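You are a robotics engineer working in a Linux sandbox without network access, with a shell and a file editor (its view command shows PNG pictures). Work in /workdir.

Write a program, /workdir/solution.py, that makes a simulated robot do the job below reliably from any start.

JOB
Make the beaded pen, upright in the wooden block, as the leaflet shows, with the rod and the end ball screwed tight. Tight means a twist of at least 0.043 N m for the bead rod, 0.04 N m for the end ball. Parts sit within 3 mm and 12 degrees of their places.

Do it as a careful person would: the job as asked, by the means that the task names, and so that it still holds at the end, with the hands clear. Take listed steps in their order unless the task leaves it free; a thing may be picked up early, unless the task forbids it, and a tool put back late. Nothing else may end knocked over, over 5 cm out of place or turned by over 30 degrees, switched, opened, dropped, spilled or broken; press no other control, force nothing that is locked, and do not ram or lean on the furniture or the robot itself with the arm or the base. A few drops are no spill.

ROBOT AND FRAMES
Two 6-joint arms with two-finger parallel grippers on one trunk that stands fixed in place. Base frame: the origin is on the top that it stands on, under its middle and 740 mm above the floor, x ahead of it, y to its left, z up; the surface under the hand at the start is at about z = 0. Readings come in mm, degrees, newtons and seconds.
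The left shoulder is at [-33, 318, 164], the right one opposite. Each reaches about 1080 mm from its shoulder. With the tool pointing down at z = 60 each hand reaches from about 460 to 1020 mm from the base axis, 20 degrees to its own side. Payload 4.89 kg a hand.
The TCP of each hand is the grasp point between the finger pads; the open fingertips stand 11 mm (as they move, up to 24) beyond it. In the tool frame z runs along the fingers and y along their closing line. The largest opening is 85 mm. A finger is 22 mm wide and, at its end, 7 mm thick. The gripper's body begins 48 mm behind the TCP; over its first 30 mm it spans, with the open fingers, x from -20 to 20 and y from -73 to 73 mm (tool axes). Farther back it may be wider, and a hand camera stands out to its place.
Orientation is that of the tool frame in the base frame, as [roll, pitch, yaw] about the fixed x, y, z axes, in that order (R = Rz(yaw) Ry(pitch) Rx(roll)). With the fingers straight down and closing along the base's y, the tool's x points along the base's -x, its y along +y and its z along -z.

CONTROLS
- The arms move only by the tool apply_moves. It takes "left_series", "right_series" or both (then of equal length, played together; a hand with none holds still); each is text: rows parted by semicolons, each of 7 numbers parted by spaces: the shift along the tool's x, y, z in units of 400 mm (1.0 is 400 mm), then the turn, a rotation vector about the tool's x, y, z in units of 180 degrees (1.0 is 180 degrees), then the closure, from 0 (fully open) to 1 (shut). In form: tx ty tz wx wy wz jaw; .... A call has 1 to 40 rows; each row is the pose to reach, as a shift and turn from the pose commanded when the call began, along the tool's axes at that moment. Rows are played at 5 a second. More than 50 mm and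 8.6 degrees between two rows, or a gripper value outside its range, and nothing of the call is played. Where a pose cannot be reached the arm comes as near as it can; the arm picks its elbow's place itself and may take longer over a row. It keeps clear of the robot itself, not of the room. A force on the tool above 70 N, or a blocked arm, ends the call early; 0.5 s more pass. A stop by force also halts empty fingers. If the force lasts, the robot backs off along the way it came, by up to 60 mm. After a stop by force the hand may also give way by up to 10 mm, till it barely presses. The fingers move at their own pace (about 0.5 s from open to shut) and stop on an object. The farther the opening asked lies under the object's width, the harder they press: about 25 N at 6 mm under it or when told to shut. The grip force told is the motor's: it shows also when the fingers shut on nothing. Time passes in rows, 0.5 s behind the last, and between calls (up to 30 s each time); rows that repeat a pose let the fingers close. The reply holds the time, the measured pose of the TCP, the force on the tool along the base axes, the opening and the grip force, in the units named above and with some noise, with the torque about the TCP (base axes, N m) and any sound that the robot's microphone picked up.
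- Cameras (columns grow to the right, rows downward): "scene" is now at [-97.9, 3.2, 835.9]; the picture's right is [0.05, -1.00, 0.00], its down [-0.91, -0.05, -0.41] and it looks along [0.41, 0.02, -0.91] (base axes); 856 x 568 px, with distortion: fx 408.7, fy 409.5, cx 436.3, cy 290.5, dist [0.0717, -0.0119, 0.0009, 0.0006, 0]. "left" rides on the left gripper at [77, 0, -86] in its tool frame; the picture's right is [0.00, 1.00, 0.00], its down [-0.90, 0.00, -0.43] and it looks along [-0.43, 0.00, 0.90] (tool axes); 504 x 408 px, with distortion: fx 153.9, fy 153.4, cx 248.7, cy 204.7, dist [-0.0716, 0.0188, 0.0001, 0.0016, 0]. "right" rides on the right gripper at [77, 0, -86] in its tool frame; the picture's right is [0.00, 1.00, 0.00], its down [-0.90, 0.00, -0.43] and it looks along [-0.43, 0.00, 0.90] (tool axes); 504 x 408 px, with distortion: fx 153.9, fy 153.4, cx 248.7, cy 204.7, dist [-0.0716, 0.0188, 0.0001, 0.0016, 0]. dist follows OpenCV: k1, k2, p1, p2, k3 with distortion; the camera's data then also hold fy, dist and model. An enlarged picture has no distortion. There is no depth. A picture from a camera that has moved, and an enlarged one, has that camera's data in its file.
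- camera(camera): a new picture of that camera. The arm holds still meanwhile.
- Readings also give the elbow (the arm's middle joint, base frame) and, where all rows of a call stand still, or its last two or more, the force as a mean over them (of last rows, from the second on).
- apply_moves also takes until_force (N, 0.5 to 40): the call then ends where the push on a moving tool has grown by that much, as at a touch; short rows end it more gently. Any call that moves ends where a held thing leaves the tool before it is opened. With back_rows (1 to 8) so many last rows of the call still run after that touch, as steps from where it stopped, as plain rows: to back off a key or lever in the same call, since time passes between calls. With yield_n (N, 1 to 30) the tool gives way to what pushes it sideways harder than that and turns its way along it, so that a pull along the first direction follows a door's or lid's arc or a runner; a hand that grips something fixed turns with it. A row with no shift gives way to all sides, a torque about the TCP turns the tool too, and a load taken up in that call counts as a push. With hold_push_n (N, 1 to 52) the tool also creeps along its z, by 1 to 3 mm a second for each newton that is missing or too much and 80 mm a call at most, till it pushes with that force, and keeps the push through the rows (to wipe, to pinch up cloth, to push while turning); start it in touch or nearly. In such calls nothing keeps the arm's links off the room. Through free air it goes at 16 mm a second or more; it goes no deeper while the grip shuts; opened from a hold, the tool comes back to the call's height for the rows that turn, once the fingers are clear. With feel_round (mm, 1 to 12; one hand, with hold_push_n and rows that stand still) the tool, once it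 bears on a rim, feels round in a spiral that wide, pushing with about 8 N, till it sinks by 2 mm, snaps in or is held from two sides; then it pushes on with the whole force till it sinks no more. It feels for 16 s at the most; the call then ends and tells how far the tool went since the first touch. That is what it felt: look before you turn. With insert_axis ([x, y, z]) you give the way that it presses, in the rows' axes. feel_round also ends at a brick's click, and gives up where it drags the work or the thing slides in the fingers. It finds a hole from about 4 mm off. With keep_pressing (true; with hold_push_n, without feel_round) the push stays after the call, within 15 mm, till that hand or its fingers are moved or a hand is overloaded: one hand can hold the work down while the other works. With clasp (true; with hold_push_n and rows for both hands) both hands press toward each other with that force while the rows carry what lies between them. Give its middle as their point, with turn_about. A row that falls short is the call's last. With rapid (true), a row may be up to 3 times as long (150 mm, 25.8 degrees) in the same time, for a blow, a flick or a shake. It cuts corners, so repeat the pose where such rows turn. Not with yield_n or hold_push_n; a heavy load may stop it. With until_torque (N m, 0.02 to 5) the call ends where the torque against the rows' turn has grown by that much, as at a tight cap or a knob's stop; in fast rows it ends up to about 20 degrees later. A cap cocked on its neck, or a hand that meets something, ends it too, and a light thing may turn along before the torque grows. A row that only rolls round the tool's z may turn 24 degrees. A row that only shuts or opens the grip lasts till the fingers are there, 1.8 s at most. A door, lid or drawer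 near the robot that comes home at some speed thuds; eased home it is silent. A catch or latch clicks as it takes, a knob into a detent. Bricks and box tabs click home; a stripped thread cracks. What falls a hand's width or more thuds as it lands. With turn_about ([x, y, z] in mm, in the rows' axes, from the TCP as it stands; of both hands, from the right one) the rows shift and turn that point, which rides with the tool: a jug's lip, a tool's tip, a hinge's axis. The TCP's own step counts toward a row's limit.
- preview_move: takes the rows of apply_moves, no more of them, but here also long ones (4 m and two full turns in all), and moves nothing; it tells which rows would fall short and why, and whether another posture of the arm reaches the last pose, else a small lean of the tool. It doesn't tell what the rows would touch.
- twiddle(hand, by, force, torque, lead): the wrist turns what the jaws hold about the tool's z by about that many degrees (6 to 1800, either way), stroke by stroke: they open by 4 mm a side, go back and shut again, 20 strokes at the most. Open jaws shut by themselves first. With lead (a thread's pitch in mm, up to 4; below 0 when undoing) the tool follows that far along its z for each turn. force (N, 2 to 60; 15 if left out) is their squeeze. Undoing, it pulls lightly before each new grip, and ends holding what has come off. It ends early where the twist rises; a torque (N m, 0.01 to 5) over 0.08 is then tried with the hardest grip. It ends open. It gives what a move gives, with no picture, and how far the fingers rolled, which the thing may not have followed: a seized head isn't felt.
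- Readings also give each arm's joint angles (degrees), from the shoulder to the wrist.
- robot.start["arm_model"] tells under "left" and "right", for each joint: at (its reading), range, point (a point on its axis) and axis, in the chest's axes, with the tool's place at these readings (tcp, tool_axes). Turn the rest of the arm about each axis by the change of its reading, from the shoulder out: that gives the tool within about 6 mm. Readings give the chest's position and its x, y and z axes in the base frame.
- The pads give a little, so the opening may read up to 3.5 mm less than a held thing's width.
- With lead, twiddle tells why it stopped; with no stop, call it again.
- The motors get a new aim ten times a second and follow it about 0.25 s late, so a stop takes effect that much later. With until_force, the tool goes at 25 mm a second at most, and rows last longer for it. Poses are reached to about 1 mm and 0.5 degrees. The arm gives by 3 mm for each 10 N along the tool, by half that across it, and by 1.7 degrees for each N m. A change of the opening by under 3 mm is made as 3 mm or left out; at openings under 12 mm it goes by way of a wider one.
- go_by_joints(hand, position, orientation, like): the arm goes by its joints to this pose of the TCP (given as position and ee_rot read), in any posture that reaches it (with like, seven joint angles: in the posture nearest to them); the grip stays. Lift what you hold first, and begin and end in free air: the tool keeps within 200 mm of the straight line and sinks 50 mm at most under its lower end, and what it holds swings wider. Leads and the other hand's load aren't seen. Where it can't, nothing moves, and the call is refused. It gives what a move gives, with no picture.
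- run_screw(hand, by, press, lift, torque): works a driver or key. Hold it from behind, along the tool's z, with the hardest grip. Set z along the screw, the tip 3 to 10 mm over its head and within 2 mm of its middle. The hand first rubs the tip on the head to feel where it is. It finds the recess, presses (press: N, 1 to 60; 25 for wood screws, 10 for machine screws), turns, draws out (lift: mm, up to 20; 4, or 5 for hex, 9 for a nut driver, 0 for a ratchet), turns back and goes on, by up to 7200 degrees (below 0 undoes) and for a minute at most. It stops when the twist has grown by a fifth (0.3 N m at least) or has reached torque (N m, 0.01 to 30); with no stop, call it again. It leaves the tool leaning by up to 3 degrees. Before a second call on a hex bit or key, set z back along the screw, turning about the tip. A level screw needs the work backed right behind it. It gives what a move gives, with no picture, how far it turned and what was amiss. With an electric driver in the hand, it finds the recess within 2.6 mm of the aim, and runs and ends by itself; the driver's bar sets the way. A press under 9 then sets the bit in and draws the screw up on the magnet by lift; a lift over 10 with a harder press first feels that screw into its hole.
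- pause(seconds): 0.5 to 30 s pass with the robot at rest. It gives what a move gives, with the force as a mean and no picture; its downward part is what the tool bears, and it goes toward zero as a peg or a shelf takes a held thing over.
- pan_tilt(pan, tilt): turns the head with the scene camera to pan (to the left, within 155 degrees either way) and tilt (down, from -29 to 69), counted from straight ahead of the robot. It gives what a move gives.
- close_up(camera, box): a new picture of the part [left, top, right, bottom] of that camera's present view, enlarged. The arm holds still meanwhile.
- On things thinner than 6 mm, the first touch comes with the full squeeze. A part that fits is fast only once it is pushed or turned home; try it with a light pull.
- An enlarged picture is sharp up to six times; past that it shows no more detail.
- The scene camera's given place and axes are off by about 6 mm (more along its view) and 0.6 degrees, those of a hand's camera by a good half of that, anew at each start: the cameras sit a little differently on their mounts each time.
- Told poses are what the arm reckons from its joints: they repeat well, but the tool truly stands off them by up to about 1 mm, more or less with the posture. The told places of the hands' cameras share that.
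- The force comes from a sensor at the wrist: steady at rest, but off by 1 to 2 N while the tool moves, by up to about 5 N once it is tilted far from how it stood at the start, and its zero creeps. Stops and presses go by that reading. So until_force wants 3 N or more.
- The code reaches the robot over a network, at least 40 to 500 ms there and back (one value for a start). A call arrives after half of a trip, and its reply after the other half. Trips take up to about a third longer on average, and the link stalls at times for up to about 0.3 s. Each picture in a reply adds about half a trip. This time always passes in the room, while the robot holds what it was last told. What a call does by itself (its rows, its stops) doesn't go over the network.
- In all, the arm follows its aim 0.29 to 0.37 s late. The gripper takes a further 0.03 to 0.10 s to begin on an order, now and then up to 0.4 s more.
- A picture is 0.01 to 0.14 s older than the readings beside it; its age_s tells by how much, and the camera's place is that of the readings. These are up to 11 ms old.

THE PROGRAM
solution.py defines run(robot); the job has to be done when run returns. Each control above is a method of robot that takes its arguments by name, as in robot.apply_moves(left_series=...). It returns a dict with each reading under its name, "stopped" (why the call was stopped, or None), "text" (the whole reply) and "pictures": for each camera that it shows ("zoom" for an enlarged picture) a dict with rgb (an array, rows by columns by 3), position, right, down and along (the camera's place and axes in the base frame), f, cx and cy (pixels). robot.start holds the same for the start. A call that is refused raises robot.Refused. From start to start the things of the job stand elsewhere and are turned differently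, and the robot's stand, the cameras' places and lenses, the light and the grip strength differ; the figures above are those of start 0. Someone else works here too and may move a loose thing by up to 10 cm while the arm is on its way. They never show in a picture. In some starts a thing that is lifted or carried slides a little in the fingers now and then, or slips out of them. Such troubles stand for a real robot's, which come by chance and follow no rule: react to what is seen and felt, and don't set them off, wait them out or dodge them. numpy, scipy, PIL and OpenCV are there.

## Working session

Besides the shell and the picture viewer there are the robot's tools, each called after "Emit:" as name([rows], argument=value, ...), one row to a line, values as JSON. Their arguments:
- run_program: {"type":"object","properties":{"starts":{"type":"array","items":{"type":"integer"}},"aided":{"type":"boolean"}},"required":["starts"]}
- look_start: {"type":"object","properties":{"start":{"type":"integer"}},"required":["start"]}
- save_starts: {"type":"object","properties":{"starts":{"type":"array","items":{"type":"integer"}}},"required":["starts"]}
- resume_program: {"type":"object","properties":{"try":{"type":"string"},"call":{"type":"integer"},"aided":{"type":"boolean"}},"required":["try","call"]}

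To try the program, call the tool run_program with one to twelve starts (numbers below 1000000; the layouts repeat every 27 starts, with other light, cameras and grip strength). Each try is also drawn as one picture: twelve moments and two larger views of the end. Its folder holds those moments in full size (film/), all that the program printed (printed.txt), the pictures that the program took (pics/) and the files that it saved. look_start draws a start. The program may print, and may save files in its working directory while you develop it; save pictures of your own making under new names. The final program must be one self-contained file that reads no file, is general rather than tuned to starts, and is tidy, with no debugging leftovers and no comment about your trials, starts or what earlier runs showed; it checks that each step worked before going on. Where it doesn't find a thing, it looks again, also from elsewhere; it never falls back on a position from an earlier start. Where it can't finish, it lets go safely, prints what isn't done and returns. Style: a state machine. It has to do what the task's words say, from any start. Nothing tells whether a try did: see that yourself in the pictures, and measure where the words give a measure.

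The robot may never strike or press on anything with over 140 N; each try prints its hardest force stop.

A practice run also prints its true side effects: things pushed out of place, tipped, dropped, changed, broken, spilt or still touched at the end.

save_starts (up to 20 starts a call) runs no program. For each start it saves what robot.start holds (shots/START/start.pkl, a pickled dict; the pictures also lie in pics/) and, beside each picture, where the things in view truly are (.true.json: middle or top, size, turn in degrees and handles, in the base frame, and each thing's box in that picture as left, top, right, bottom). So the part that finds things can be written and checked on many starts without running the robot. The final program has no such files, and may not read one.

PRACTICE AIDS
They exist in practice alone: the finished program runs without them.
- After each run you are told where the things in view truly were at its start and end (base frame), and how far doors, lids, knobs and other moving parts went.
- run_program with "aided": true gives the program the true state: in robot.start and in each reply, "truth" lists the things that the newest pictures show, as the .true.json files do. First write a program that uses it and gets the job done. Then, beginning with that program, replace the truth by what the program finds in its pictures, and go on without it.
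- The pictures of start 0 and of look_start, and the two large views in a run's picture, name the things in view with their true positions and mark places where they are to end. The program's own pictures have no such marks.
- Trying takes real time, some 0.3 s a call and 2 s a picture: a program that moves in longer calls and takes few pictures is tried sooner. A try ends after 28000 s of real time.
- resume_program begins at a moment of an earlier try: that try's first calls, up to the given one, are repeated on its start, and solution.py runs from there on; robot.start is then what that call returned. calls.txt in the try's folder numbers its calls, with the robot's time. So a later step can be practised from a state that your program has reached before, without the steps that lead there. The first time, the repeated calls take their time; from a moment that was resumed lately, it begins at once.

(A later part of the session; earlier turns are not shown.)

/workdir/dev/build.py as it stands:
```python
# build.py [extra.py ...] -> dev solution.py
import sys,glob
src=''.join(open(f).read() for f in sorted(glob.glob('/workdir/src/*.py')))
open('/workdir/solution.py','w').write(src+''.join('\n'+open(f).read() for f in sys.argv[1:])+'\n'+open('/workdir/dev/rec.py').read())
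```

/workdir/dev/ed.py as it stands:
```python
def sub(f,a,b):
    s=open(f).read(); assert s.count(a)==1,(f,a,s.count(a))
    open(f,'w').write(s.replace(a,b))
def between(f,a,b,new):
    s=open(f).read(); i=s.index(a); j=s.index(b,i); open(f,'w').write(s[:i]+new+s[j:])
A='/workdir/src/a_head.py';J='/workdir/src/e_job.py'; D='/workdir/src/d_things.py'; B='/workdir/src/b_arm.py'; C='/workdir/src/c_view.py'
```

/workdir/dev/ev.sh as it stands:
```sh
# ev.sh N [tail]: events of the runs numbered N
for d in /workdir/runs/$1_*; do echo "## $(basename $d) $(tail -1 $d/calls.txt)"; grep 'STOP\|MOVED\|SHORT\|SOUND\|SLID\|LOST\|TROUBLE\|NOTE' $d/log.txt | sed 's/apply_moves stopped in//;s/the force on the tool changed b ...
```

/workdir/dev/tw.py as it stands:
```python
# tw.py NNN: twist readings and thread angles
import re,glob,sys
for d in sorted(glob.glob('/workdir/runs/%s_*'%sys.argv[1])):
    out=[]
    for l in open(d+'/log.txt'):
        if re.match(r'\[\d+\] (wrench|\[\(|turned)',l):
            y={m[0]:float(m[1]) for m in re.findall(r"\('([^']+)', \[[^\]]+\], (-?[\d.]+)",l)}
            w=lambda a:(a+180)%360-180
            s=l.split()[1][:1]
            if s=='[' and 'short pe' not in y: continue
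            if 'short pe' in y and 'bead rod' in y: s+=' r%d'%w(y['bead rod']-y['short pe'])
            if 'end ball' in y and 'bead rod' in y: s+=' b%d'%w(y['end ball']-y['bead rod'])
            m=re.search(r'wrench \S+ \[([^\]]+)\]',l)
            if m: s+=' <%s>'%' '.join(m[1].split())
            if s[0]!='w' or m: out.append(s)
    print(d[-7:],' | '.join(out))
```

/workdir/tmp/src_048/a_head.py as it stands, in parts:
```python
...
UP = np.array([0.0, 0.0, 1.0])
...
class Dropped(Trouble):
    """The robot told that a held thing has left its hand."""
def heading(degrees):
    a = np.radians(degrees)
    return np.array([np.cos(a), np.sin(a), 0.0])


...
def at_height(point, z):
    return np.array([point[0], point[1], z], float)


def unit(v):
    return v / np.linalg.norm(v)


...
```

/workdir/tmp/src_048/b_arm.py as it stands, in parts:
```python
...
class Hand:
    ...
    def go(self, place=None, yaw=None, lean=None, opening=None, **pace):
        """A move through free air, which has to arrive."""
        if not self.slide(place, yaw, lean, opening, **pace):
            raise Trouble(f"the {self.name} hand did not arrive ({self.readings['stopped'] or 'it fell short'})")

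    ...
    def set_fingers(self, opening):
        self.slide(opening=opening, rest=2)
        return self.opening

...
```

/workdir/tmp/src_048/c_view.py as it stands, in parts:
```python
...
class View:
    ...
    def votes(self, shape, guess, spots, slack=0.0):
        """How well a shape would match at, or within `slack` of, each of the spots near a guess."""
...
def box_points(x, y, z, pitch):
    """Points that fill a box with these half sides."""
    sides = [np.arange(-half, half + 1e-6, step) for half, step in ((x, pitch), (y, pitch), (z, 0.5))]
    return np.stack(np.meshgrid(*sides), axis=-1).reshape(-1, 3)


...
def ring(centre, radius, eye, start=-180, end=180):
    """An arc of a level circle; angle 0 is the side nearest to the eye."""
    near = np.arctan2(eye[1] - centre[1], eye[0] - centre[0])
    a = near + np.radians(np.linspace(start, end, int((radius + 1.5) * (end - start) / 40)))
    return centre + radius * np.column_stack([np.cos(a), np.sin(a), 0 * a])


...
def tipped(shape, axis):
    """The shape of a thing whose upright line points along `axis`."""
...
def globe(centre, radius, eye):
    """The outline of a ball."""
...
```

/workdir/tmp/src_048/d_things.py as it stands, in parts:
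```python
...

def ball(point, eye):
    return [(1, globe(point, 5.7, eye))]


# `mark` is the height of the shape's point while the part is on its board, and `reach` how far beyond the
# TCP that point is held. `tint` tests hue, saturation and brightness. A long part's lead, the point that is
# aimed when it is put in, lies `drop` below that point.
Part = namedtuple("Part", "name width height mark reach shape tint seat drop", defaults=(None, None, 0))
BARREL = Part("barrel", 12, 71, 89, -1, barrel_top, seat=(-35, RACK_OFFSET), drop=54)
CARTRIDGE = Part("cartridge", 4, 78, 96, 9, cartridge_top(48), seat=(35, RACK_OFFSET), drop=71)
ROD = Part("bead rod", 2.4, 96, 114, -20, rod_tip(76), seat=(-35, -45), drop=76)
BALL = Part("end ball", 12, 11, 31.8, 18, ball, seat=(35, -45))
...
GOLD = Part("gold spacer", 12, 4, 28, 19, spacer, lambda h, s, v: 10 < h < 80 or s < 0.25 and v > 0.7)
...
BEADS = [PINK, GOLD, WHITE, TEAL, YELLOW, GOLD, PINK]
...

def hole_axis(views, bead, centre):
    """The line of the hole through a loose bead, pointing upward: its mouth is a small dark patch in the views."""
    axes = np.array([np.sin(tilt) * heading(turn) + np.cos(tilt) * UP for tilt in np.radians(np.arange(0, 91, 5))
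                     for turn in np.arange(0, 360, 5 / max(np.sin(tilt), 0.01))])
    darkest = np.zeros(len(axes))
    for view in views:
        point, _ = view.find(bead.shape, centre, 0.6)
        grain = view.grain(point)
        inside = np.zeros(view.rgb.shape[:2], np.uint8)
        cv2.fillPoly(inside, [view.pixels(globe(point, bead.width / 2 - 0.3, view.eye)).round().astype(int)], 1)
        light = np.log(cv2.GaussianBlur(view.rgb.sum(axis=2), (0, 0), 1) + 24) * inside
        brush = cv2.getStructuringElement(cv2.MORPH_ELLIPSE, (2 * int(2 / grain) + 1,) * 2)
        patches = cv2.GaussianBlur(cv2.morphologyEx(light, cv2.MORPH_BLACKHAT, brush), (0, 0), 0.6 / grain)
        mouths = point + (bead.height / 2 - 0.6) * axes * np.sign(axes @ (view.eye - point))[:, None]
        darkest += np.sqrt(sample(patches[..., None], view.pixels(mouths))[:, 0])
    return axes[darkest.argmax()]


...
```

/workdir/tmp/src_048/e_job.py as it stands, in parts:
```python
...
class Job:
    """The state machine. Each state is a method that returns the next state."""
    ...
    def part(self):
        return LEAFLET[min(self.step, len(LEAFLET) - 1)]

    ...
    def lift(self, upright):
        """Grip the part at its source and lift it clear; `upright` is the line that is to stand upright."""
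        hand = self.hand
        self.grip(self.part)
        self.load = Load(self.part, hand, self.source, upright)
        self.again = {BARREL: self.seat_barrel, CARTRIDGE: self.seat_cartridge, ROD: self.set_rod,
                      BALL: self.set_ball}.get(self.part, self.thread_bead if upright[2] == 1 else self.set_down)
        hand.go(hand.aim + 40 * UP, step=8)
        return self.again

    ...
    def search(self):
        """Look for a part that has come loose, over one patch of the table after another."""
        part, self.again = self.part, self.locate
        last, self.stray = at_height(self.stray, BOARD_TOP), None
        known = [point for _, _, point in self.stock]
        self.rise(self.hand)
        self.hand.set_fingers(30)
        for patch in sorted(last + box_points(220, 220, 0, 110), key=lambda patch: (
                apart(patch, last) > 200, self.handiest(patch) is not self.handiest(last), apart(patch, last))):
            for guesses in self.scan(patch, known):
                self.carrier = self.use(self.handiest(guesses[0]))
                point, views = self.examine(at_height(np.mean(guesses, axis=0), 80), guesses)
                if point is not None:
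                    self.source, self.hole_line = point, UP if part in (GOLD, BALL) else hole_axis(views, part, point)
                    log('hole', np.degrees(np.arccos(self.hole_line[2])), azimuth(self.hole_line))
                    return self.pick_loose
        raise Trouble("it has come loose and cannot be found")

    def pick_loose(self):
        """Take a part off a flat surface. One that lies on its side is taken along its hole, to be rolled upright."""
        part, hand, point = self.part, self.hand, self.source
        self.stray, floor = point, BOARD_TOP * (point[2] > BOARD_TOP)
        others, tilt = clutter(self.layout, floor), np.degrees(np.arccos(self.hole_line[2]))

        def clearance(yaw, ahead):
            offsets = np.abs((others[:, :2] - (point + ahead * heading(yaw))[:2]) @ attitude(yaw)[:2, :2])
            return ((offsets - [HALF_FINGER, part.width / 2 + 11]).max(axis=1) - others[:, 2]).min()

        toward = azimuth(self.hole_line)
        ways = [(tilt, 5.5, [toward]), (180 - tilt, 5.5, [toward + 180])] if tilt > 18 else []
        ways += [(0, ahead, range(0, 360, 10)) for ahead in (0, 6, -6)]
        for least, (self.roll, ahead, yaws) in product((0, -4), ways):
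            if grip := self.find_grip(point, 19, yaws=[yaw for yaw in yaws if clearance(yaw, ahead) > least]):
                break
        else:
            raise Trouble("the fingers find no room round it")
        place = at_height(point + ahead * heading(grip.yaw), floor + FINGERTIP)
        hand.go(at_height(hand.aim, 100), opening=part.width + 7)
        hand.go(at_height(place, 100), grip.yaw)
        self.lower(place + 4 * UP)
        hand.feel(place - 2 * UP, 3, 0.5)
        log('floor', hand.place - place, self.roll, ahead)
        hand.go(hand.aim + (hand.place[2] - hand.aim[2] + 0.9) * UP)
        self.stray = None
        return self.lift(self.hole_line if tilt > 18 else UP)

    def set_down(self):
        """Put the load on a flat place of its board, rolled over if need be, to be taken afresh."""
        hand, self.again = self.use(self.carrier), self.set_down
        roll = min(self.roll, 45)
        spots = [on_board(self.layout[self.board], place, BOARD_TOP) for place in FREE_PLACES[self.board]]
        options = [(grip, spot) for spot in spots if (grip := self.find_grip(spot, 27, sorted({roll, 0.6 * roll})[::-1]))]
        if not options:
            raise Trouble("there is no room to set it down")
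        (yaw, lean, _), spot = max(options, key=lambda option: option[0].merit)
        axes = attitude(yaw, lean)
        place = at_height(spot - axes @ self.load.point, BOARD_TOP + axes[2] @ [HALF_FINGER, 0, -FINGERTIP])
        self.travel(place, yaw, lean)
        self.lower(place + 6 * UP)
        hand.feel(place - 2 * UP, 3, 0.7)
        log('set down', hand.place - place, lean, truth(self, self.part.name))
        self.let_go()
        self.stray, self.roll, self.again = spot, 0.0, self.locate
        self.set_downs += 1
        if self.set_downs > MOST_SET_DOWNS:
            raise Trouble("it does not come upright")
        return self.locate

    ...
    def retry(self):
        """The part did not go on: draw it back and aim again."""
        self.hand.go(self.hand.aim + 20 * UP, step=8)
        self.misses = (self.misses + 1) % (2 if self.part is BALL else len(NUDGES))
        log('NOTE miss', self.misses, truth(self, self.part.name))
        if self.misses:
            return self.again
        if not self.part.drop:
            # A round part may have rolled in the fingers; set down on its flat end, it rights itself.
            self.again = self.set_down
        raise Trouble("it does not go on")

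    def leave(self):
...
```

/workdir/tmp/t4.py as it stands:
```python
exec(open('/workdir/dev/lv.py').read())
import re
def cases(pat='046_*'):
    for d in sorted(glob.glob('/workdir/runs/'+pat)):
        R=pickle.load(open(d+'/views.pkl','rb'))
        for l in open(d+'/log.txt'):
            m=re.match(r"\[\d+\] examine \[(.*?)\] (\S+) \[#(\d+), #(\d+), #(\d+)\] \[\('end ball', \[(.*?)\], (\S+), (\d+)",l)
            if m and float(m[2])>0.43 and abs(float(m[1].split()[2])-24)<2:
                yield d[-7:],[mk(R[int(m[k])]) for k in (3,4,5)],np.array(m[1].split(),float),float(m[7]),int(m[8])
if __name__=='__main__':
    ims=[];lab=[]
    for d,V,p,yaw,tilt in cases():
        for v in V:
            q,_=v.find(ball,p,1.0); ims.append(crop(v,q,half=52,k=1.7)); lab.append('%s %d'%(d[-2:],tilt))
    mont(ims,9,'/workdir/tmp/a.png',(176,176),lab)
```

Emit:
run_program(starts=[64,65,66,67,68,69,70,71,72,73], aided=true)

```text
start 64: the program ran to its end; ended at 1007 s after 554 calls; force stops 0; side effects: none; picture: runs/048_start64/film.png
truly, at the start (base frame, mm): wooden pen block middle [284.0, 22.0, 23.0], turned -109.0 degrees; short pen barrel middle [390.0, 223.0, 54.0], turned -98.0 degrees; brass ink cartridge middle [381.0, 155.0, 57.0], turned -98.0 degrees; pink bead middle [294.0, -134.0, 31.0], turned -71.0 degrees; gold spacer middle [380.0, -214.0, 28.0], turned -71.0 degrees; white bead middle [259.0, -201.0, 32.0], turned -71.0 degrees; big teal bead middle [311.0, -183.0, 34.0], turned -71.0 degrees; yellow bead middle [346.0, -116.0, 32.0], turned -71.0 degrees; gold spacer middle [242.0, -152.0, 28.0], turned -71.0 degrees; pink bead middle [328.0, -232.0, 31.0], turned -71.0 degrees; bead rod middle [306.0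, 235.0, 66.0], turned -98.0 degrees; end ball middle [296.0, 166.0, 32.0], turned -98.0 degrees; beaded pen leaflet middle [610.0, 69.0, 133.0], turned -92.0 degrees; mica tub middle [665.0, -620.0, 35.0], turned -74.0 degrees; red bead middle [276.0, -250.0, 32.0], turned -71.0 degrees; black bead middle [363.0, -165.0, 31.0], turned -71.0 degrees
truly, at the end (base frame, mm): wooden pen block middle [283.0, 22.0, 23.0], turned -109.0 degrees; short pen barrel middle [283.0, 22.0, 46.0], turned -145.0 degrees; pink bead middle [283.0, 23.0, 100.0], turned -95.0 degrees; gold spacer middle [282.0, 23.0, 153.0], turned -107.0 degrees; white bead middle [282.0, 23.0, 116.0], turned -82.0 degrees; big teal bead middle [282.0, 23.0, 130.0], turned -100.0 degrees; yellow bead middle [283.0, 23.0, 144.0], turned -108.0 degrees; gold spacer middle [282.0, 23.0, 108.0], turned -92.0 degrees; pink bead middle [283.0, 23.0, 160.0], turned -98.0 degrees; bead rod middle [283.0, 22.0, 124.0], turned -152.0 degrees; end ball middle [283.0, 22.0, 173.0], turned -67.0 degrees; pen parts board middle [345.0, 194.0, 24.0], turned -98.0 degrees; black bead middle [363.0, -165.0, 31.0], turned -71.0 degrees; bead board middle [311.0, -183.0, 16.0], turned -71.0 degrees; red bead middle [276.0, -250.0, 32.0], turned -71.0 degrees; beaded pen leaflet middle [610.0, 69.0, 133.0], turned -92.0 degrees
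barrel: in place
cartridge: in place
bead rod: in place
pink bead: in place
gold spacer: in place
white bead: in place
teal bead: in place
yellow bead: in place
gold spacer: in place
pink bead: in place
end ball: in place
The pen is finished.

start 65: the program ran to its end; ended at 1046 s after 555 calls; force stops 0; side effects: none; picture: runs/048_start65/film.png
truly, at the start (base frame, mm): wooden pen block middle [239.0, -89.0, 23.0], turned -86.0 degrees; short pen barrel middle [339.0, 176.0, 54.0], turned -76.0 degrees; brass ink cartridge middle [356.0, 109.0, 57.0], turned -76.0 degrees; pink bead middle [320.0, -194.0, 31.0], turned -91.0 degrees; gold spacer middle [373.0, -299.0, 28.0], turned -91.0 degrees; white bead middle [264.0, -245.0, 32.0], turned -91.0 degrees; big teal bead middle [319.0, -246.0, 34.0], turned -91.0 degrees; yellow bead middle [375.0, -195.0, 32.0], turned -91.0 degrees; gold spacer middle [265.0, -193.0, 28.0], turned -91.0 degrees; pink bead middle [318.0, -298.0, 31.0], turned -91.0 degrees; bead rod middle [256.0, 156.0, 66.0], turned -76.0 degrees; end ball middle [273.0, 88.0, 32.0], turned -76.0 degrees; beaded pen leaflet middle [565.0, 85.0, 133.0], turned -88.0 degrees; black bead middle [374.0, -247.0, 31.0], turned -91.0 degrees; pen parts board middle [308.0, 133.0, 24.0], turned -76.0 degrees; bead board middle [319.0, -246.0, 16.0], turned -91.0 degrees
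truly, at the end (base frame, mm): wooden pen block middle [239.0, -89.0, 23.0], turned -86.0 degrees; short pen barrel middle [239.0, -89.0, 46.0], turned -119.0 degrees; pink bead middle [238.0, -88.0, 100.0], turned -93.0 degrees; gold spacer middle [239.0, -88.0, 153.0], turned -177.0 degrees; white bead middle [239.0, -88.0, 116.0], turned -130.0 degrees; big teal bead middle [239.0, -89.0, 130.0], turned -133.0 degrees; yellow bead middle [239.0, -89.0, 144.0], turned -170.0 degrees; gold spacer middle [239.0, -88.0, 108.0], turned -155.0 degrees; pink bead middle [239.0, -88.0, 160.0], turned -135.0 degrees; bead rod middle [239.0, -89.0, 124.0], turned -136.0 degrees; end ball middle [239.0, -89.0, 173.0], turned -50.0 degrees; bead board middle [319.0, -246.0, 16.0], turned -91.0 degrees; black bead middle [374.0, -247.0, 31.0], turned -91.0 degrees; red bead middle [264.0, -297.0, 32.0], turned -91.0 degrees; pen parts board middle [308.0, 133.0, 24.0], turned -76.0 degrees; beaded pen leaflet middle [565.0, 85.0, 133.0], turned -88.0 degrees
barrel: in place
cartridge: in place
bead rod: in place
pink bead: in place
gold spacer: in place
white bead: in place
teal bead: in place
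yellow bead: in place
gold spacer: in place
pink bead: in place
end ball: in place
The pen is finished.

start 66: the program ran to its end; ended at 1020 s after 555 calls; force stops 0; side effects: none; picture: runs/048_start66/film.png
truly, at the start (base frame, mm): wooden pen block middle [165.0, -7.0, 23.0], turned -97.0 degrees; short pen barrel middle [307.0, 241.0, 54.0], turned -87.0 degrees; brass ink cartridge middle [312.0, 172.0, 57.0], turned -87.0 degrees; pink bead middle [252.0, -169.0, 31.0], turned -103.0 degrees; gold spacer middle [283.0, -282.0, 28.0], turned -103.0 degrees; white bead middle [187.0, -207.0, 32.0], turned -103.0 degrees; big teal bead middle [241.0, -219.0, 34.0], turned -103.0 degrees; yellow bead middle [306.0, -181.0, 32.0], turned -103.0 degrees; gold spacer middle [199.0, -157.0, 28.0], turned -103.0 degrees; pink bead middle [230.0, -270.0, 31.0], turned -103.0 degrees; bead rod middle [222.0, 237.0, 66.0], turned -87.0 degrees; end ball middle [226.0, 167.0, 32.0], turned -87.0 degrees; beaded pen leaflet middle [495.0, -85.0, 133.0], turned -93.0 degrees; mica tub middle [565.0, -620.0, 35.0], turned -74.0 degrees; black bead middle [295.0, -231.0, 31.0], turned -103.0 degrees; bead board middle [241.0, -219.0, 16.0], turned -103.0 degrees
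truly, at the end (base frame, mm): wooden pen block middle [161.0, -8.0, 23.0], turned -97.0 degrees; short pen barrel middle [161.0, -8.0, 46.0], turned -156.0 degrees; pink bead middle [161.0, -8.0, 100.0], turned -145.0 degrees; gold spacer middle [161.0, -8.0, 153.0], turned -143.0 degrees; white bead middle [161.0, -8.0, 116.0], turned -138.0 degrees; big teal bead middle [161.0, -8.0, 130.0], turned -140.0 degrees; yellow bead middle [161.0, -8.0, 144.0], turned 169.0 degrees; gold spacer middle [161.0, -8.0, 108.0], turned -161.0 degrees; pink bead middle [161.0, -8.0, 160.0], turned -139.0 degrees; bead rod middle [161.0, -8.0, 124.0], turned -116.0 degrees; end ball middle [161.0, -8.0, 173.0], turned -49.0 degrees; bead board middle [241.0, -219.0, 16.0], turned -102.0 degrees; red bead middle [176.0, -258.0, 32.0], turned -102.0 degrees; pen parts board middle [269.0, 205.0, 24.0], turned -87.0 degrees; black bead middle [295.0, -231.0, 31.0], turned -102.0 degrees; beaded pen leaflet middle [495.0, -85.0, 133.0], turned -93.0 degrees
barrel: in place
cartridge: in place
bead rod: in place
pink bead: in place
gold spacer: in place
white bead: in place
teal bead: in place
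yellow bead: in place
gold spacer: in place
pink bead: in place
end ball: in place
The pen is finished.

start 67: the program ran to its end; ended at 1069 s after 557 calls; force stops 0; side effects: none; picture: runs/048_start67/film.png
truly, at the start (base frame, mm): wooden pen block middle [156.0, -40.0, 23.0], turned -71.0 degrees; short pen barrel middle [225.0, 186.0, 54.0], turned -83.0 degrees; brass ink cartridge middle [235.0, 117.0, 57.0], turned -83.0 degrees; pink bead middle [241.0, -148.0, 31.0], turned -90.0 degrees; gold spacer middle [296.0, -252.0, 28.0], turned -90.0 degrees; white bead middle [186.0, -200.0, 32.0], turned -90.0 degrees; big teal bead middle [241.0, -200.0, 34.0], turned -90.0 degrees; yellow bead middle [296.0, -148.0, 32.0], turned -90.0 degrees; gold spacer middle [186.0, -148.0, 28.0], turned -90.0 degrees; pink bead middle [241.0, -252.0, 31.0], turned -90.0 degrees; bead rod middle [141.0, 175.0, 66.0], turned -83.0 degrees; end ball middle [150.0, 106.0, 32.0], turned -83.0 degrees; beaded pen leaflet middle [457.0, -64.0, 133.0], turned -87.0 degrees; mica tub middle [515.0, -670.0, 35.0], turned -74.0 degrees; black bead middle [296.0, -200.0, 31.0], turned -90.0 degrees; red bead middle [186.0, -252.0, 32.0], turned -90.0 degrees
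truly, at the end (base frame, mm): wooden pen block middle [153.0, -39.0, 23.0], turned -71.0 degrees; short pen barrel middle [153.0, -39.0, 46.0], turned 171.0 degrees; pink bead middle [152.0, -38.0, 100.0], turned -99.0 degrees; gold spacer middle [152.0, -38.0, 153.0], turned 166.0 degrees; white bead middle [152.0, -38.0, 116.0], turned -149.0 degrees; big teal bead middle [152.0, -38.0, 130.0], turned -131.0 degrees; yellow bead middle [152.0, -38.0, 144.0], turned 168.0 degrees; gold spacer middle [152.0, -39.0, 108.0], turned -155.0 degrees; pink bead middle [152.0, -38.0, 160.0], turned -127.0 degrees; bead rod middle [152.0, -39.0, 124.0], turned -117.0 degrees; end ball middle [152.0, -39.0, 173.0], turned -51.0 degrees; bead board middle [241.0, -200.0, 16.0], turned -90.0 degrees; pen parts board middle [189.0, 146.0, 24.0], turned -83.0 degrees; red bead middle [186.0, -252.0, 32.0], turned -90.0 degrees; black bead middle [296.0, -200.0, 31.0], turned -90.0 degrees; beaded pen leaflet middle [457.0, -64.0, 133.0], turned -87.0 degrees
barrel: in place
cartridge: in place
bead rod: in place
pink bead: in place
gold spacer: in place
white bead: in place
teal bead: in place
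yellow bead: in place
gold spacer: in place
pink bead: in place
end ball: in place
The pen is finished.

start 68: the program ran to its end; ended at 1067 s after 557 calls; force stops 0; side effects: none; picture: runs/048_start68/film.png
truly, at the start (base frame, mm): wooden pen block middle [302.0, 36.0, 23.0], turned -93.0 degrees; short pen barrel middle [396.0, 273.0, 54.0], turned -92.0 degrees; brass ink cartridge middle [394.0, 204.0, 57.0], turned -92.0 degrees; pink bead middle [348.0, -111.0, 31.0], turned -117.0 degrees; gold spacer middle [350.0, -228.0, 28.0], turned -117.0 degrees; white bead middle [276.0, -132.0, 32.0], turned -117.0 degrees; big teal bead middle [325.0, -157.0, 34.0], turned -117.0 degrees; yellow bead middle [397.0, -136.0, 32.0], turned -117.0 degrees; gold spacer middle [299.0, -86.0, 28.0], turned -117.0 degrees; pink bead middle [301.0, -203.0, 31.0], turned -117.0 degrees; bead rod middle [311.0, 277.0, 66.0], turned -92.0 degrees; end ball middle [308.0, 207.0, 32.0], turned -92.0 degrees; beaded pen leaflet middle [597.0, -66.0, 133.0], turned -94.0 degrees; mica tub middle [665.0, -570.0, 35.0], turned -74.0 degrees; black bead middle [374.0, -182.0, 31.0], turned -117.0 degrees; pen parts board middle [354.0, 240.0, 24.0], turned -92.0 degrees
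truly, at the end (base frame, mm): wooden pen block middle [301.0, 37.0, 23.0], turned -93.0 degrees; short pen barrel middle [301.0, 37.0, 46.0], turned -154.0 degrees; pink bead middle [302.0, 37.0, 100.0], turned -149.0 degrees; gold spacer middle [301.0, 37.0, 153.0], turned -141.0 degrees; white bead middle [301.0, 37.0, 116.0], turned -139.0 degrees; big teal bead middle [301.0, 37.0, 130.0], turned -144.0 degrees; yellow bead middle [302.0, 37.0, 144.0], turned -151.0 degrees; gold spacer middle [301.0, 37.0, 108.0], turned -145.0 degrees; pink bead middle [301.0, 37.0, 160.0], turned -137.0 degrees; bead rod middle [301.0, 37.0, 124.0], turned -128.0 degrees; end ball middle [301.0, 37.0, 173.0], turned -61.0 degrees; bead board middle [324.0, -157.0, 16.0], turned -117.0 degrees; red bead middle [252.0, -179.0, 32.0], turned -117.0 degrees; pen parts board middle [354.0, 240.0, 24.0], turned -92.0 degrees; black bead middle [373.0, -182.0, 31.0], turned -117.0 degrees; beaded pen leaflet middle [597.0, -66.0, 133.0], turned -94.0 degrees
barrel: in place
cartridge: in place
bead rod: in place
pink bead: in place
gold spacer: in place
white bead: in place
teal bead: in place
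yellow bead: in place
gold spacer: in place
pink bead: in place
end ball: in place
The pen is finished.

start 69: the program ran to its end; ended at 1164 s after 556 calls; force stops 0; side effects: none; picture: runs/048_start69/film.png
truly, at the start (base frame, mm): wooden pen block middle [216.0, -62.0, 23.0], turned -98.0 degrees; short pen barrel middle [324.0, 189.0, 54.0], turned -75.0 degrees; brass ink cartridge middle [343.0, 122.0, 57.0], turned -75.0 degrees; pink bead middle [322.0, -201.0, 31.0], turned -101.0 degrees; gold spacer middle [355.0, -314.0, 28.0], turned -101.0 degrees; white bead middle [257.0, -241.0, 32.0], turned -101.0 degrees; big teal bead middle [311.0, -252.0, 34.0], turned -101.0 degrees; yellow bead middle [375.0, -212.0, 32.0], turned -101.0 degrees; gold spacer middle [268.0, -190.0, 28.0], turned -101.0 degrees; pink bead middle [301.0, -303.0, 31.0], turned -101.0 degrees; bead rod middle [242.0, 167.0, 66.0], turned -75.0 degrees; end ball middle [260.0, 99.0, 32.0], turned -75.0 degrees; beaded pen leaflet middle [542.0, 19.0, 133.0], turned -93.0 degrees; pen parts board middle [294.0, 145.0, 24.0], turned -75.0 degrees; black bead middle [365.0, -263.0, 31.0], turned -101.0 degrees; mica tub middle [615.0, -670.0, 35.0], turned -74.0 degrees
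truly, at the end (base frame, mm): wooden pen block middle [216.0, -63.0, 23.0], turned -97.0 degrees; short pen barrel middle [216.0, -64.0, 46.0], turned -116.0 degrees; pink bead middle [217.0, -64.0, 100.0], turned -142.0 degrees; gold spacer middle [217.0, -63.0, 153.0], turned 170.0 degrees; white bead middle [217.0, -63.0, 116.0], turned -141.0 degrees; big teal bead middle [217.0, -63.0, 130.0], turned -141.0 degrees; yellow bead middle [217.0, -63.0, 144.0], turned 170.0 degrees; gold spacer middle [217.0, -64.0, 108.0], turned -158.0 degrees; pink bead middle [217.0, -63.0, 160.0], turned -137.0 degrees; bead rod middle [216.0, -63.0, 124.0], turned -128.0 degrees; end ball middle [216.0, -63.0, 173.0], turned -44.0 degrees; red bead middle [247.0, -292.0, 32.0], turned -101.0 degrees; bead board middle [311.0, -252.0, 16.0], turned -101.0 degrees; pen parts board middle [295.0, 144.0, 24.0], turned -75.0 degrees; black bead middle [365.0, -263.0, 31.0], turned -101.0 degrees; beaded pen leaflet middle [542.0, 19.0, 133.0], turned -93.0 degrees
barrel: in place
cartridge: in place
bead rod: in place
pink bead: in place
gold spacer: in place
white bead: in place
teal bead: in place
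yellow bead: in place
gold spacer: in place
pink bead: in place
end ball: in place
The pen is finished.

start 70: the program ran to its end; ended at 1034 s after 562 calls; force stops 0; side effects: none; picture: runs/048_start70/film.png
truly, at the start (base frame, mm): wooden pen block middle [128.0, -57.0, 23.0], turned -110.0 degrees; short pen barrel middle [229.0, 191.0, 54.0], turned -108.0 degrees; brass ink cartridge middle [209.0, 125.0, 57.0], turned -108.0 degrees; pink bead middle [209.0, -200.0, 31.0], turned -101.0 degrees; gold spacer middle [243.0, -312.0, 28.0], turned -101.0 degrees; white bead middle [145.0, -240.0, 32.0], turned -101.0 degrees; big teal bead middle [199.0, -251.0, 34.0], turned -101.0 degrees; yellow bead middle [263.0, -210.0, 32.0], turned -101.0 degrees; gold spacer middle [155.0, -189.0, 28.0], turned -101.0 degrees; pink bead middle [189.0, -302.0, 31.0], turned -101.0 degrees; bead rod middle [148.0, 217.0, 66.0], turned -108.0 degrees; end ball middle [127.0, 151.0, 32.0], turned -108.0 degrees; beaded pen leaflet middle [441.0, 1.0, 133.0], turned -83.0 degrees; mica tub middle [515.0, -670.0, 35.0], turned -74.0 degrees; black bead middle [253.0, -261.0, 31.0], turned -101.0 degrees; red bead middle [135.0, -291.0, 32.0], turned -101.0 degrees
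truly, at the end (base frame, mm): wooden pen block middle [130.0, -57.0, 23.0], turned -110.0 degrees; short pen barrel middle [130.0, -57.0, 46.0], turned -73.0 degrees; pink bead middle [130.0, -57.0, 100.0], turned -177.0 degrees; gold spacer middle [130.0, -57.0, 153.0], turned -170.0 degrees; white bead middle [130.0, -56.0, 116.0], turned -160.0 degrees; big teal bead middle [130.0, -57.0, 130.0], turned -161.0 degrees; yellow bead middle [130.0, -57.0, 144.0], turned 143.0 degrees; gold spacer middle [130.0, -56.0, 108.0], turned -173.0 degrees; pink bead middle [130.0, -57.0, 160.0], turned -176.0 degrees; bead rod middle [130.0, -57.0, 124.0], turned -90.0 degrees; end ball middle [130.0, -57.0, 173.0], turned 100.0 degrees; bead board middle [199.0, -251.0, 16.0], turned -101.0 degrees; red bead middle [135.0, -291.0, 32.0], turned -101.0 degrees; black bead middle [253.0, -261.0, 31.0], turned -101.0 degrees; pen parts board middle [182.0, 169.0, 24.0], turned -108.0 degrees; beaded pen leaflet middle [441.0, 1.0, 133.0], turned -83.0 degrees
barrel: in place
cartridge: in place
bead rod: in place
pink bead: in place
gold spacer: in place
white bead: in place
teal bead: in place
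yellow bead: in place
gold spacer: in place
pink bead: in place
end ball: in place
The pen is finished.

start 71: the program ran to its end; ended at 1049 s after 556 calls; force stops 0; side effects: none; picture: runs/048_start71/film.png
truly, at the start (base frame, mm): wooden pen block middle [234.0, -19.0, 23.0], turned -101.0 degrees; short pen barrel middle [325.0, 259.0, 54.0], turned -74.0 degrees; brass ink cartridge middle [345.0, 192.0, 57.0], turned -74.0 degrees; pink bead middle [283.0, -137.0, 31.0], turned -99.0 degrees; gold spacer middle [322.0, -248.0, 28.0], turned -99.0 degrees; white bead middle [221.0, -180.0, 32.0], turned -99.0 degrees; big teal bead middle [276.0, -188.0, 34.0], turned -99.0 degrees; yellow bead middle [338.0, -145.0, 32.0], turned -99.0 degrees; gold spacer middle [229.0, -128.0, 28.0], turned -99.0 degrees; pink bead middle [268.0, -239.0, 31.0], turned -99.0 degrees; bead rod middle [243.0, 235.0, 66.0], turned -74.0 degrees; end ball middle [263.0, 168.0, 32.0], turned -74.0 degrees; beaded pen leaflet middle [561.0, -87.0, 133.0], turned -88.0 degrees; mica tub middle [615.0, -620.0, 35.0], turned -74.0 degrees; black bead middle [330.0, -196.0, 31.0], turned -99.0 degrees; bead board middle [276.0, -188.0, 16.0], turned -99.0 degrees
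truly, at the end (base frame, mm): wooden pen block middle [233.0, -19.0, 23.0], turned -101.0 degrees; short pen barrel middle [233.0, -19.0, 46.0], turned -121.0 degrees; pink bead middle [232.0, -19.0, 100.0], turned -151.0 degrees; gold spacer middle [232.0, -19.0, 153.0], turned -130.0 degrees; white bead middle [232.0, -20.0, 116.0], turned -131.0 degrees; big teal bead middle [232.0, -20.0, 130.0], turned -131.0 degrees; yellow bead middle [232.0, -20.0, 144.0], turned -131.0 degrees; gold spacer middle [232.0, -19.0, 108.0], turned -137.0 degrees; pink bead middle [232.0, -20.0, 160.0], turned -128.0 degrees; bead rod middle [233.0, -19.0, 124.0], turned -126.0 degrees; end ball middle [233.0, -19.0, 173.0], turned -43.0 degrees; bead board middle [275.0, -188.0, 16.0], turned -99.0 degrees; black bead middle [330.0, -196.0, 31.0], turned -99.0 degrees; red bead middle [213.0, -231.0, 32.0], turned -99.0 degrees; pen parts board middle [297.0, 214.0, 24.0], turned -74.0 degrees; beaded pen leaflet middle [561.0, -87.0, 133.0], turned -88.0 degrees
barrel: in place
cartridge: in place
bead rod: in place
pink bead: in place
gold spacer: in place
white bead: in place
teal bead: in place
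yellow bead: in place
gold spacer: in place
pink bead: in place
end ball: in place
The pen is finished.

start 72: the program ran to its end; ended at 1328 s after 667 calls; force stops 0; side effects: none; picture: runs/048_start72/film.png
truly, at the start (base frame, mm): wooden pen block middle [205.0, -47.0, 23.0], turned -94.0 degrees; short pen barrel middle [275.0, 177.0, 54.0], turned -117.0 degrees; brass ink cartridge middle [245.0, 115.0, 57.0], turned -117.0 degrees; pink bead middle [271.0, -204.0, 31.0], turned -113.0 degrees; gold spacer middle [282.0, -321.0, 28.0], turned -113.0 degrees; white bead middle [200.0, -230.0, 32.0], turned -113.0 degrees; big teal bead middle [251.0, -252.0, 34.0], turned -113.0 degrees; yellow bead middle [322.0, -225.0, 32.0], turned -113.0 degrees; gold spacer middle [220.0, -182.0, 28.0], turned -113.0 degrees; pink bead middle [231.0, -300.0, 31.0], turned -113.0 degrees; bead rod middle [199.0, 215.0, 66.0], turned -117.0 degrees; end ball middle [168.0, 153.0, 32.0], turned -117.0 degrees; beaded pen leaflet middle [493.0, -37.0, 133.0], turned -86.0 degrees; mica tub middle [565.0, -670.0, 35.0], turned -74.0 degrees; black bead middle [302.0, -273.0, 31.0], turned -113.0 degrees; bead board middle [251.0, -252.0, 16.0], turned -113.0 degrees
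truly, at the end (base frame, mm): wooden pen block middle [204.0, -47.0, 23.0], turned -94.0 degrees; short pen barrel middle [205.0, -47.0, 46.0], turned -171.0 degrees; pink bead middle [205.0, -48.0, 100.0], turned -142.0 degrees; gold spacer middle [204.0, -47.0, 153.0], turned -135.0 degrees; white bead middle [204.0, -47.0, 116.0], turned -146.0 degrees; big teal bead middle [204.0, -47.0, 130.0], turned -146.0 degrees; yellow bead middle [204.0, -47.0, 144.0], turned -151.0 degrees; gold spacer middle [204.0, -47.0, 108.0], turned -158.0 degrees; pink bead middle [205.0, -48.0, 160.0], turned -145.0 degrees; bead rod middle [205.0, -48.0, 124.0], turned -176.0 degrees; end ball middle [205.0, -48.0, 173.0], turned 140.0 degrees; pen parts board middle [223.0, 164.0, 24.0], turned -117.0 degrees; bead board middle [251.0, -252.0, 16.0], turned -113.0 degrees; red bead middle [180.0, -278.0, 32.0], turned -113.0 degrees; black bead middle [302.0, -273.0, 31.0], turned -113.0 degrees; beaded pen leaflet middle [493.0, -37.0, 133.0], turned -86.0 degrees
barrel: in place
cartridge: in place
bead rod: in place
pink bead: in place
gold spacer: in place
white bead: in place
teal bead: in place
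yellow bead: in place
gold spacer: in place
pink bead: in place
end ball: it does not go on
end ball: in place
The pen is finished.

start 73: the program ran to its end; ended at 1202 s after 588 calls; force stops 0; side effects: none; picture: runs/048_start73/film.png
truly, at the start (base frame, mm): wooden pen block middle [297.0, -113.0, 23.0], turned -83.0 degrees; short pen barrel middle [373.0, 133.0, 54.0], turned -102.0 degrees; brass ink cartridge middle [360.0, 65.0, 57.0], turned -102.0 degrees; pink bead middle [392.0, -231.0, 31.0], turned -103.0 degrees; gold spacer middle [423.0, -344.0, 28.0], turned -103.0 degrees; white bead middle [327.0, -269.0, 32.0], turned -103.0 degrees; big teal bead middle [380.0, -281.0, 34.0], turned -103.0 degrees; yellow bead middle [445.0, -243.0, 32.0], turned -103.0 degrees; gold spacer middle [338.0, -219.0, 28.0], turned -103.0 degrees; pink bead middle [369.0, -332.0, 31.0], turned -103.0 degrees; bead rod middle [290.0, 150.0, 66.0], turned -102.0 degrees; end ball middle [276.0, 82.0, 32.0], turned -102.0 degrees; beaded pen leaflet middle [600.0, -52.0, 133.0], turned -89.0 degrees; pen parts board middle [327.0, 107.0, 24.0], turned -102.0 degrees; black bead middle [434.0, -293.0, 31.0], turned -103.0 degrees; bead board middle [380.0, -281.0, 16.0], turned -103.0 degrees
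truly, at the end (base frame, mm): wooden pen block middle [296.0, -115.0, 23.0], turned -84.0 degrees; short pen barrel middle [296.0, -115.0, 46.0], turned -158.0 degrees; pink bead middle [295.0, -115.0, 100.0], turned -136.0 degrees; gold spacer middle [296.0, -116.0, 153.0], turned -140.0 degrees; white bead middle [295.0, -115.0, 116.0], turned -137.0 degrees; big teal bead middle [295.0, -115.0, 130.0], turned -137.0 degrees; yellow bead middle [296.0, -116.0, 144.0], turned 172.0 degrees; gold spacer middle [295.0, -115.0, 108.0], turned -178.0 degrees; pink bead middle [296.0, -116.0, 160.0], turned -134.0 degrees; bead rod middle [296.0, -115.0, 124.0], turned -165.0 degrees; end ball middle [296.0, -115.0, 173.0], turned -81.0 degrees; red bead middle [315.0, -321.0, 32.0], turned -103.0 degrees; bead board middle [380.0, -282.0, 16.0], turned -103.0 degrees; black bead middle [434.0, -294.0, 31.0], turned -103.0 degrees; pen parts board middle [327.0, 107.0, 24.0], turned -102.0 degrees; beaded pen leaflet middle [600.0, -52.0, 133.0], turned -89.0 degrees
barrel: in place
cartridge: in place
bead rod: in place
pink bead: in place
gold spacer: in place
white bead: in place
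teal bead: in place
yellow bead: in place
gold spacer: in place
pink bead: it is not where it should be
pink bead: in place
end ball: in place
The pen is finished.
```

```bash
cd /workdir && sh dev/ev.sh 048; python3 dev/tw.py 048; grep -n "pink bead\|TROUBLE\|MOVED" runs/048_start73/log.txt | grep -v "tint\|stock" | cut -c1-200 | tail -22
```

```text
## 048_start64 554 1006.6 s close_up
[75]   MOVED short pen barrel [390. 223.  54.] [283.  22.  46.] -142.0 0
## 048_start65 555 1046.3 s close_up
[71]   SLID barrel [ 0.62 -0.36 34.2   0.  ] [ 2.05 -0.68 34.2   4.  ] at [242.1 -88.7  88.2]
[76]   MOVED short pen barrel [339. 176.  54.] [239. -89.  46.] -117.0 0
[474]   SLID end ball [ 1.4 -0.2 18.1  1. ] [-0.52 -0.7  19.3   0.  ] at [239.6 -88.3 193.3]
## 048_start66 555 1020.1 s close_up
[76]   MOVED short pen barrel [307. 241.  54.] [162.  -8.  46.] -169.0 0
## 048_start67 557 1069.3 s close_up
[76]   MOVED short pen barrel [225. 186.  54.] [154. -39.  46.] 169.0 0
[310]   SLID white bead [ 0.13 -0.02 18.    1.  ] [-0.67 -0.25 17.3   6.  ] at [ 186.  -200.3  235.3]
## 048_start68 557 1066.7 s close_up
[76]   MOVED short pen barrel [396. 273.  54.] [302.  37.  46.] -140.0 0
## 048_start69 556 1163.4 s close_up
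[76]   MOVED short pen barrel [324. 189.  54.] [215. -62.  46.] -118.0 0
[124]   SLID bead rod [ 0.31  0.27 28.7   1.  ] [ 0.44  0.61 31.6   0.  ] at [225.5 -61.5 183.6]
## 048_start70 562 1033.8 s close_up
[76]   MOVED short pen barrel [229. 191.  54.] [130. -57.  46.] -73.0 0
[464]   SLID end ball [ 0.76  0.16 17.8   3.  ] [ 0.15 -0.14 17.1   7.  ] at [129.8 -57.1 235.1]
## 048_start71 556 1049.0 s close_up
[75]   MOVED short pen barrel [325. 259.  54.] [234. -19.  46.] -123.0 0
## 048_start72 667 1328.0 s close_up
[75]   MOVED short pen barrel [275. 177.  54.] [205. -47.  46.] -167.0 0
[335]   SLID teal bead [ 0.99  0.25 18.5   1.  ] [ 0.16 -0.28 15.7   1.  ] at [204.2 -46.8 234.7]
[460]   SLID end ball [-0.64  0.02 18.6   1.  ] [-0.48 -0.01 18.1  25.  ] at [299.6 -39.2 520.1]
[482] NOTE miss 1 [('end ball', [204.0, -48.0, 200.0], 109.0, 25)]
[504] NOTE miss 0 [('end ball', [204.0, -47.0, 200.0], 110.0, 25)]
[504] TROUBLE it does not go on
[530]   MOVED end ball [168. 153.  32.] [213. 173.  24.] -48.0 0
[551]   SLID end ball [-0.25  0.06 19.2   0.  ] [ 0.16 -0.18 18.7   5.  ] at [300.1   0.3 299.7]
[552]   SLID end ball [ 0.16 -0.18 18.7   5.  ] [-0.13  0.03 18.5  10.  ] at [299.9 -40.  519.5]
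## 048_start73 588 1202.0 s close_up
[76]   MOVED short pen barrel [373. 133.  54.] [ 296. -115.   46.] -157.0 0
[130] NOTE miss 1 [('bead rod', [297.0, -116.0, 152.0], -165.0, 0)]
[420] TROUBLE it is not where it should be
[506]   SLID end ball [-0.98  0.52 18.7   5.  ] [-0.92  0.66 18.5   1.  ] at [ 295.3 -116.1  193.5]
start64 [ r18 | w r-7 <0.06 0.07 0.05 0.03 0.01> | t b-73 | w r-7 b85 <0.06 0.05 0.01>
start65 [ r8 | w r-17 b59 <0.06 0.05 0.06 0.07 0.1> | t b-71 | w r-17 b86 <0.06 0.09 0.07>
start66 [ r59 | w r39 b30 <0. 0.04 0.13 0.05 0.03> | t b-90 | w r40 b66 <0.06 0.09 0.02>
start67 [ r94 | w r72 b35 <-0.02 0.03 0.1 0.02 0.03> | t b-91 | w r72 b66 <0.06 0.07 0.05>
start68 [ r44 | w r25 <-0.03 0.03 0.08 0.15 0.13> | t b-90 | w r26 b67 <0.07 0.1 0.04>
start69 [ r11 | w r-12 b53 <0.03 0.01 0.04 0.03 0.09> | t b-75 | w r-12 b84 <0.07 0.13 0.12>
start70 [ r3 | w r-18 b-17 <0.02 0.1 0.15 0.14 0.06> | t b-169 | w r-17 b-170 <0.06 0.11 0.14>
start71 [ r21 | w r-4 b52 <0.11 0.09 0.1 0.12 0.06> | t b-76 | w r-5 b83 <0.06 0.12 0.08>
start72 [ r13 | w r-5 b56 <0.08 0.14 0.15 0.08 0.08> | t b-77 | t b-76 | t b-44 | w r-6 b-44 <0.08 0.21 0.15>
start73 [ r18 | w r-7 b64 <0.04 0.07 0.07 0.13 0.08> | t b-73 | w r-8 b85 <0.08 0.09 0.05>
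51:[76]   MOVED short pen barrel [373. 133.  54.] [ 296. -115.   46.] -157.0 0
197:[262] pick pink bead [ 391.61 -230.84   31.  ] [ 0.13 -0.31  0.  ] 0.858 #59
199:[264] pick pink bead [ 391.71 -231.01   31.  ] [ 0.1  -0.16  0.  ] 0.714 #60
212:[284] check pink bead [ 295.32 -115.36  101.  ] [-0.51  0.26  0.  ] 0.626 #64 [('wooden p', [296.0, -115.0, 23.0], -84.0, 0), ('pink bea', [296.0, -115.0, 100.0], -137.0, 0), ('pink bea', [369.0, 
317:[418] pick pink bead [ 368.76 -333.     31.  ] [ 0.32 -0.66  0.  ] 0.8 #95
319:[420] pick pink bead [ 368.83 -332.72   31.  ] [0.07 0.28 0.  ] 0 #96
320:[420] TROUBLE it is not where it should be
389:[439] pick pink bead [ 368.45 -332.48   31.  ] [0.35 0.19 0.  ] 0.872 #108
391:[441] pick pink bead [ 369.2 -332.7   31. ] [ 0.74 -0.22  0.  ] 0.874 #109
404:[461] check pink bead [ 296.92 -115.74  159.  ] [ 1.09 -0.11  0.  ] 0.75 #113 [('wooden p', [296.0, -115.0, 23.0], -84.0, 0), ('pink bea', [296.0, -115.0, 100.0], -137.0, 0), ('pink bea', [296.0, 
```

```bash
cd /workdir && cat > tmp/e1.py <<'E'
exec(open('/workdir/dev/ed.py').read())
sub(D,'''def ball(point, eye):
    return [(1, globe(point, 5.7, eye))]
''','''def ball(point, eye):
    return [(1, globe(point, 5.7, eye))]


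def ball_crease(point, eye):
    return [(1, ring(point, 5.9, eye, -50, 50))]


def ball_mouth(point, eye):
    return [(1, ring(point - 5.3 * UP, radius, eye)) for radius in (3.2, 2.1)]
''')
sub(D,'''def hole_axis(views, bead, centre):
    """The line of the hole through a loose bead, pointing upward: its mouth is a small dark patch in the views."""
    axes = np.array([np.sin(tilt) * heading(turn) + np.cos(tilt) * UP for tilt in np.radians(np.arange(0, 91, 5))
                     for turn in np.arange(0, 360, 5 / max(np.sin(tilt), 0.01))])
''','''def directions(most_tilt, step):
    """Evenly spread unit vectors, from straight up to a tilt."""
    return np.array([np.sin(tilt) * heading(turn) + np.cos(tilt) * UP
                     for tilt in np.radians(np.arange(0, most_tilt + 1, step))
                     for turn in np.arange(0, 360, step / max(np.sin(tilt), 0.01))])


def ball_axis(views, centre, tumbled):
    """The upright line of a loose end ball, told by the mouth of its hole and the crease round its middle.

    Reflections can mimic both, so a faint match counts only if the ball is known to have `tumbled`.
    """
    spots, axes = centre + box_points(0.6, 0.6, 0, 0.3), directions(180, 8)
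    scores = np.zeros(len(axes))
    for view, (i, axis) in product(views, enumerate(axes)):
        facing = axis @ unit(centre - view.eye)
        if abs(facing) < 0.5:
            scores[i] += view.votes(tipped(ball_crease, axis), centre, spots).max() - 0.25
        if facing > 0.1:
            scores[i] += 2 * (view.votes(tipped(ball_mouth, axis), centre, spots).max() - 0.4)
    log('   ball axis', np.degrees(np.arccos(axes[scores.argmax()][2])), scores.max(), tumbled)
    return axes[scores.argmax()] if tumbled or scores.max() > 1.1 else UP


def hole_axis(views, bead, centre):
    """The line of the hole through a loose bead, pointing upward: its mouth is a small dark patch in the views."""
    axes = directions(90, 5)
''')
sub(J,'''        self.again = {BARREL: self.seat_barrel, CARTRIDGE: self.seat_cartridge, ROD: self.set_rod,
                      BALL: self.set_ball}.get(self.part, self.thread_bead if upright[2] == 1 else self.set_down)
''','''        states = {BARREL: self.seat_barrel, CARTRIDGE: self.seat_cartridge, ROD: self.set_rod, BALL: self.set_ball}
        self.again = states.get(self.part, self.thread_bead) if upright is UP else self.set_down
''')
sub(J,'''                    self.source, self.hole_line = point, UP if part in (GOLD, BALL) else hole_axis(views, part, point)
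''','''                    self.source = point
                    self.hole_line = (UP if part is GOLD else ball_axis(views, point, self.roll > 35) if part is BALL
                                      else hole_axis(views, part, point))
''')
sub(J,'''        ways = [(tilt, 5.5, [toward]), (180 - tilt, 5.5, [toward + 180])] if tilt > 18 else []
''','''        ways = [(tilt, 5.5, [toward])] if tilt > 18 else []
        if ways and part in BEADS:
            ways.append((180 - tilt, 5.5, [toward + 180]))
''')
sub(J,'''        self.stray, self.roll, self.again = spot, 0.0, self.locate
''','''        self.stray, self.roll, self.again = spot, self.roll - lean, self.locate
''')
sub(J,'''            # A round part may have rolled in the fingers; set down on its flat end, it rights itself.
            self.again = self.set_down
''','''            # A round part may have rolled in the fingers; set down on its flat end, it rights itself.
            # Where that has not helped the ball, it is rolled on, to a lie that the camera can tell.
            self.again, self.roll = self.set_down, 90.0 * (self.part is BALL and self.set_downs > 0)
''')
E
python3 tmp/e1.py && cat > tmp/t9.py <<'E'
exec(open('/workdir/tmp/t4.py').read().split("if __name__")[0])
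import time
def log(*a): print(' ->','%.0f %.2f'%(a[1],a[2]),end=' |')
for d,V,p,yaw,tilt in sorted(cases('047_*'),key=lambda c:c[-1]):
    t=time.time(); print(d[-2:],tilt,end=''); ball_axis(V,p,True)
print(time.time()-t)
E
cat dev/lv.py | head -20; python3 tmp/t9.py
```

```text
# load recorded views
import sys,pickle,types,numpy as np,cv2,glob
_src=''.join(open(f).read() for f in sorted(glob.glob('/workdir/src/*.py')))
exec(compile(_src,'src','exec'),globals())
def mk(r,corr=True):
    pic=dict(r['pic']); pic['rgb']=cv2.imdecode(pic['rgb'],1)
    h=types.SimpleNamespace(place=r['place'],axes=r['axes'],camera_shift=r['shift'] if corr else np.zeros(3),camera_turn=r['turn'] if corr else np.eye(3),name=r['hand'],opening=r['w'])
    v=View(pic,h); v.r=r; v.tag=r['tag']; v.hand=r['hand']; return v
def load(run): return [mk(r) for r in pickle.load(open(f'/workdir/runs/{run}/views.pkl','rb'))]
def img(v): return np.ascontiguousarray(v.rgb.astype(np.uint8)[...,::-1])
def draw(im,v,curves,col=(0,255,0),r=1,k=1,o=(0,0)):
    for w,c in curves:
        for p in v.pixels(c): cv2.circle(im,(int(round(((p[0]+.5)*k-.5-o[0])*16)),int(round(((p[1]+.5)*k-.5-o[1])*16))),r*12,col if w>0 else (0,0,255),-1,cv2.LINE_AA,4)
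def mont(ims,cols,out,size=(420,340),labels=None):
    o=[]
    for k,i in enumerate(ims):
        i=cv2.resize(i,size,interpolation=cv2.INTER_AREA if i.shape[1]>size[0] else cv2.INTER_CUBIC)
        if labels: cv2.putText(i,str(labels[k]),(4,14),0,.45,(0,255,255),1)
        o.append(i)
    while len(o)%cols:o.append(np.zeros_like(o[0]))
t0 0 -> 88 0.99 |10 0 -> 96 0.58 |t4 0 -> 88 0.87 |t7 0 -> 144 0.63 |t7 0 -> 120 0.73 |t0 45 -> 128 0.68 |10 63 -> 72 0.63 |10 63 -> 88 0.63 |t4 63 -> 64 0.79 |t7 64 -> 72 0.81 |t7 69 -> 72 0.76 |10 74 -> 72 0.68 |10 81 -> 80 0.94 |t4 81 -> 80 0.64 |10 101 -> 96 0.64 |t7 101 -> 96 1.04 |t4 104 -> 104 1.45 |10 123 -> 120 1.85 |t4 123 -> 120 1.83 |t4 123 -> 120 2.00 |t7 123 -> 120 2.24 |t0 146 -> 136 1.99 |t0 146 -> 136 2.07 |10 146 -> 144 1.70 |10 146 -> 144 1.44 |t4 146 -> 144 1.51 |t4 146 -> 144 2.29 |t7 146 -> 136 1.67 |t7 146 -> 144 1.83 |t0 165 -> 168 1.91 |t0 165 -> 168 1.29 |t0 165 -> 168 0.76 |t4 165 -> 168 1.29 |t7 165 -> 168 1.89 |t0 180 -> 176 1.31 |t0 180 -> 176 1.28 |4.648516654968262
```

```bash
cd /workdir && cat > dev/x9.py <<'E'
# skip the beads; drop the ball once
_np0=Job.next_part
def _np(self):
    if self.step==2: self.step=9
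    return _np0(self)
Job.next_part=_np
_lift0=Job.lift; _DONE=set()
def _lift(self,upright):
    hand=self.hand; rng=np.random.default_rng(int(self.layout['block'][0][0])*100+self.step)
    nxt=_lift0(self,upright)
    if self.part is BALL and not _DONE:
        _DONE.add(1); log('NOTE forced drop',self.part.name)
        hand.go(at_height(hand.aim,rng.choice([100,130,200,235]))+[rng.choice([4,12,-12]),rng.choice([0,8,-8]),0]); hand.set_fingers(self.part.width+4); self.robot.pause(seconds=3); hand.set_fingers(0)
        raise Dropped('dropped')
    return nxt
Job.lift=_lift
E
python3 dev/build.py dev/x9.py
```

```text
(no output)
```

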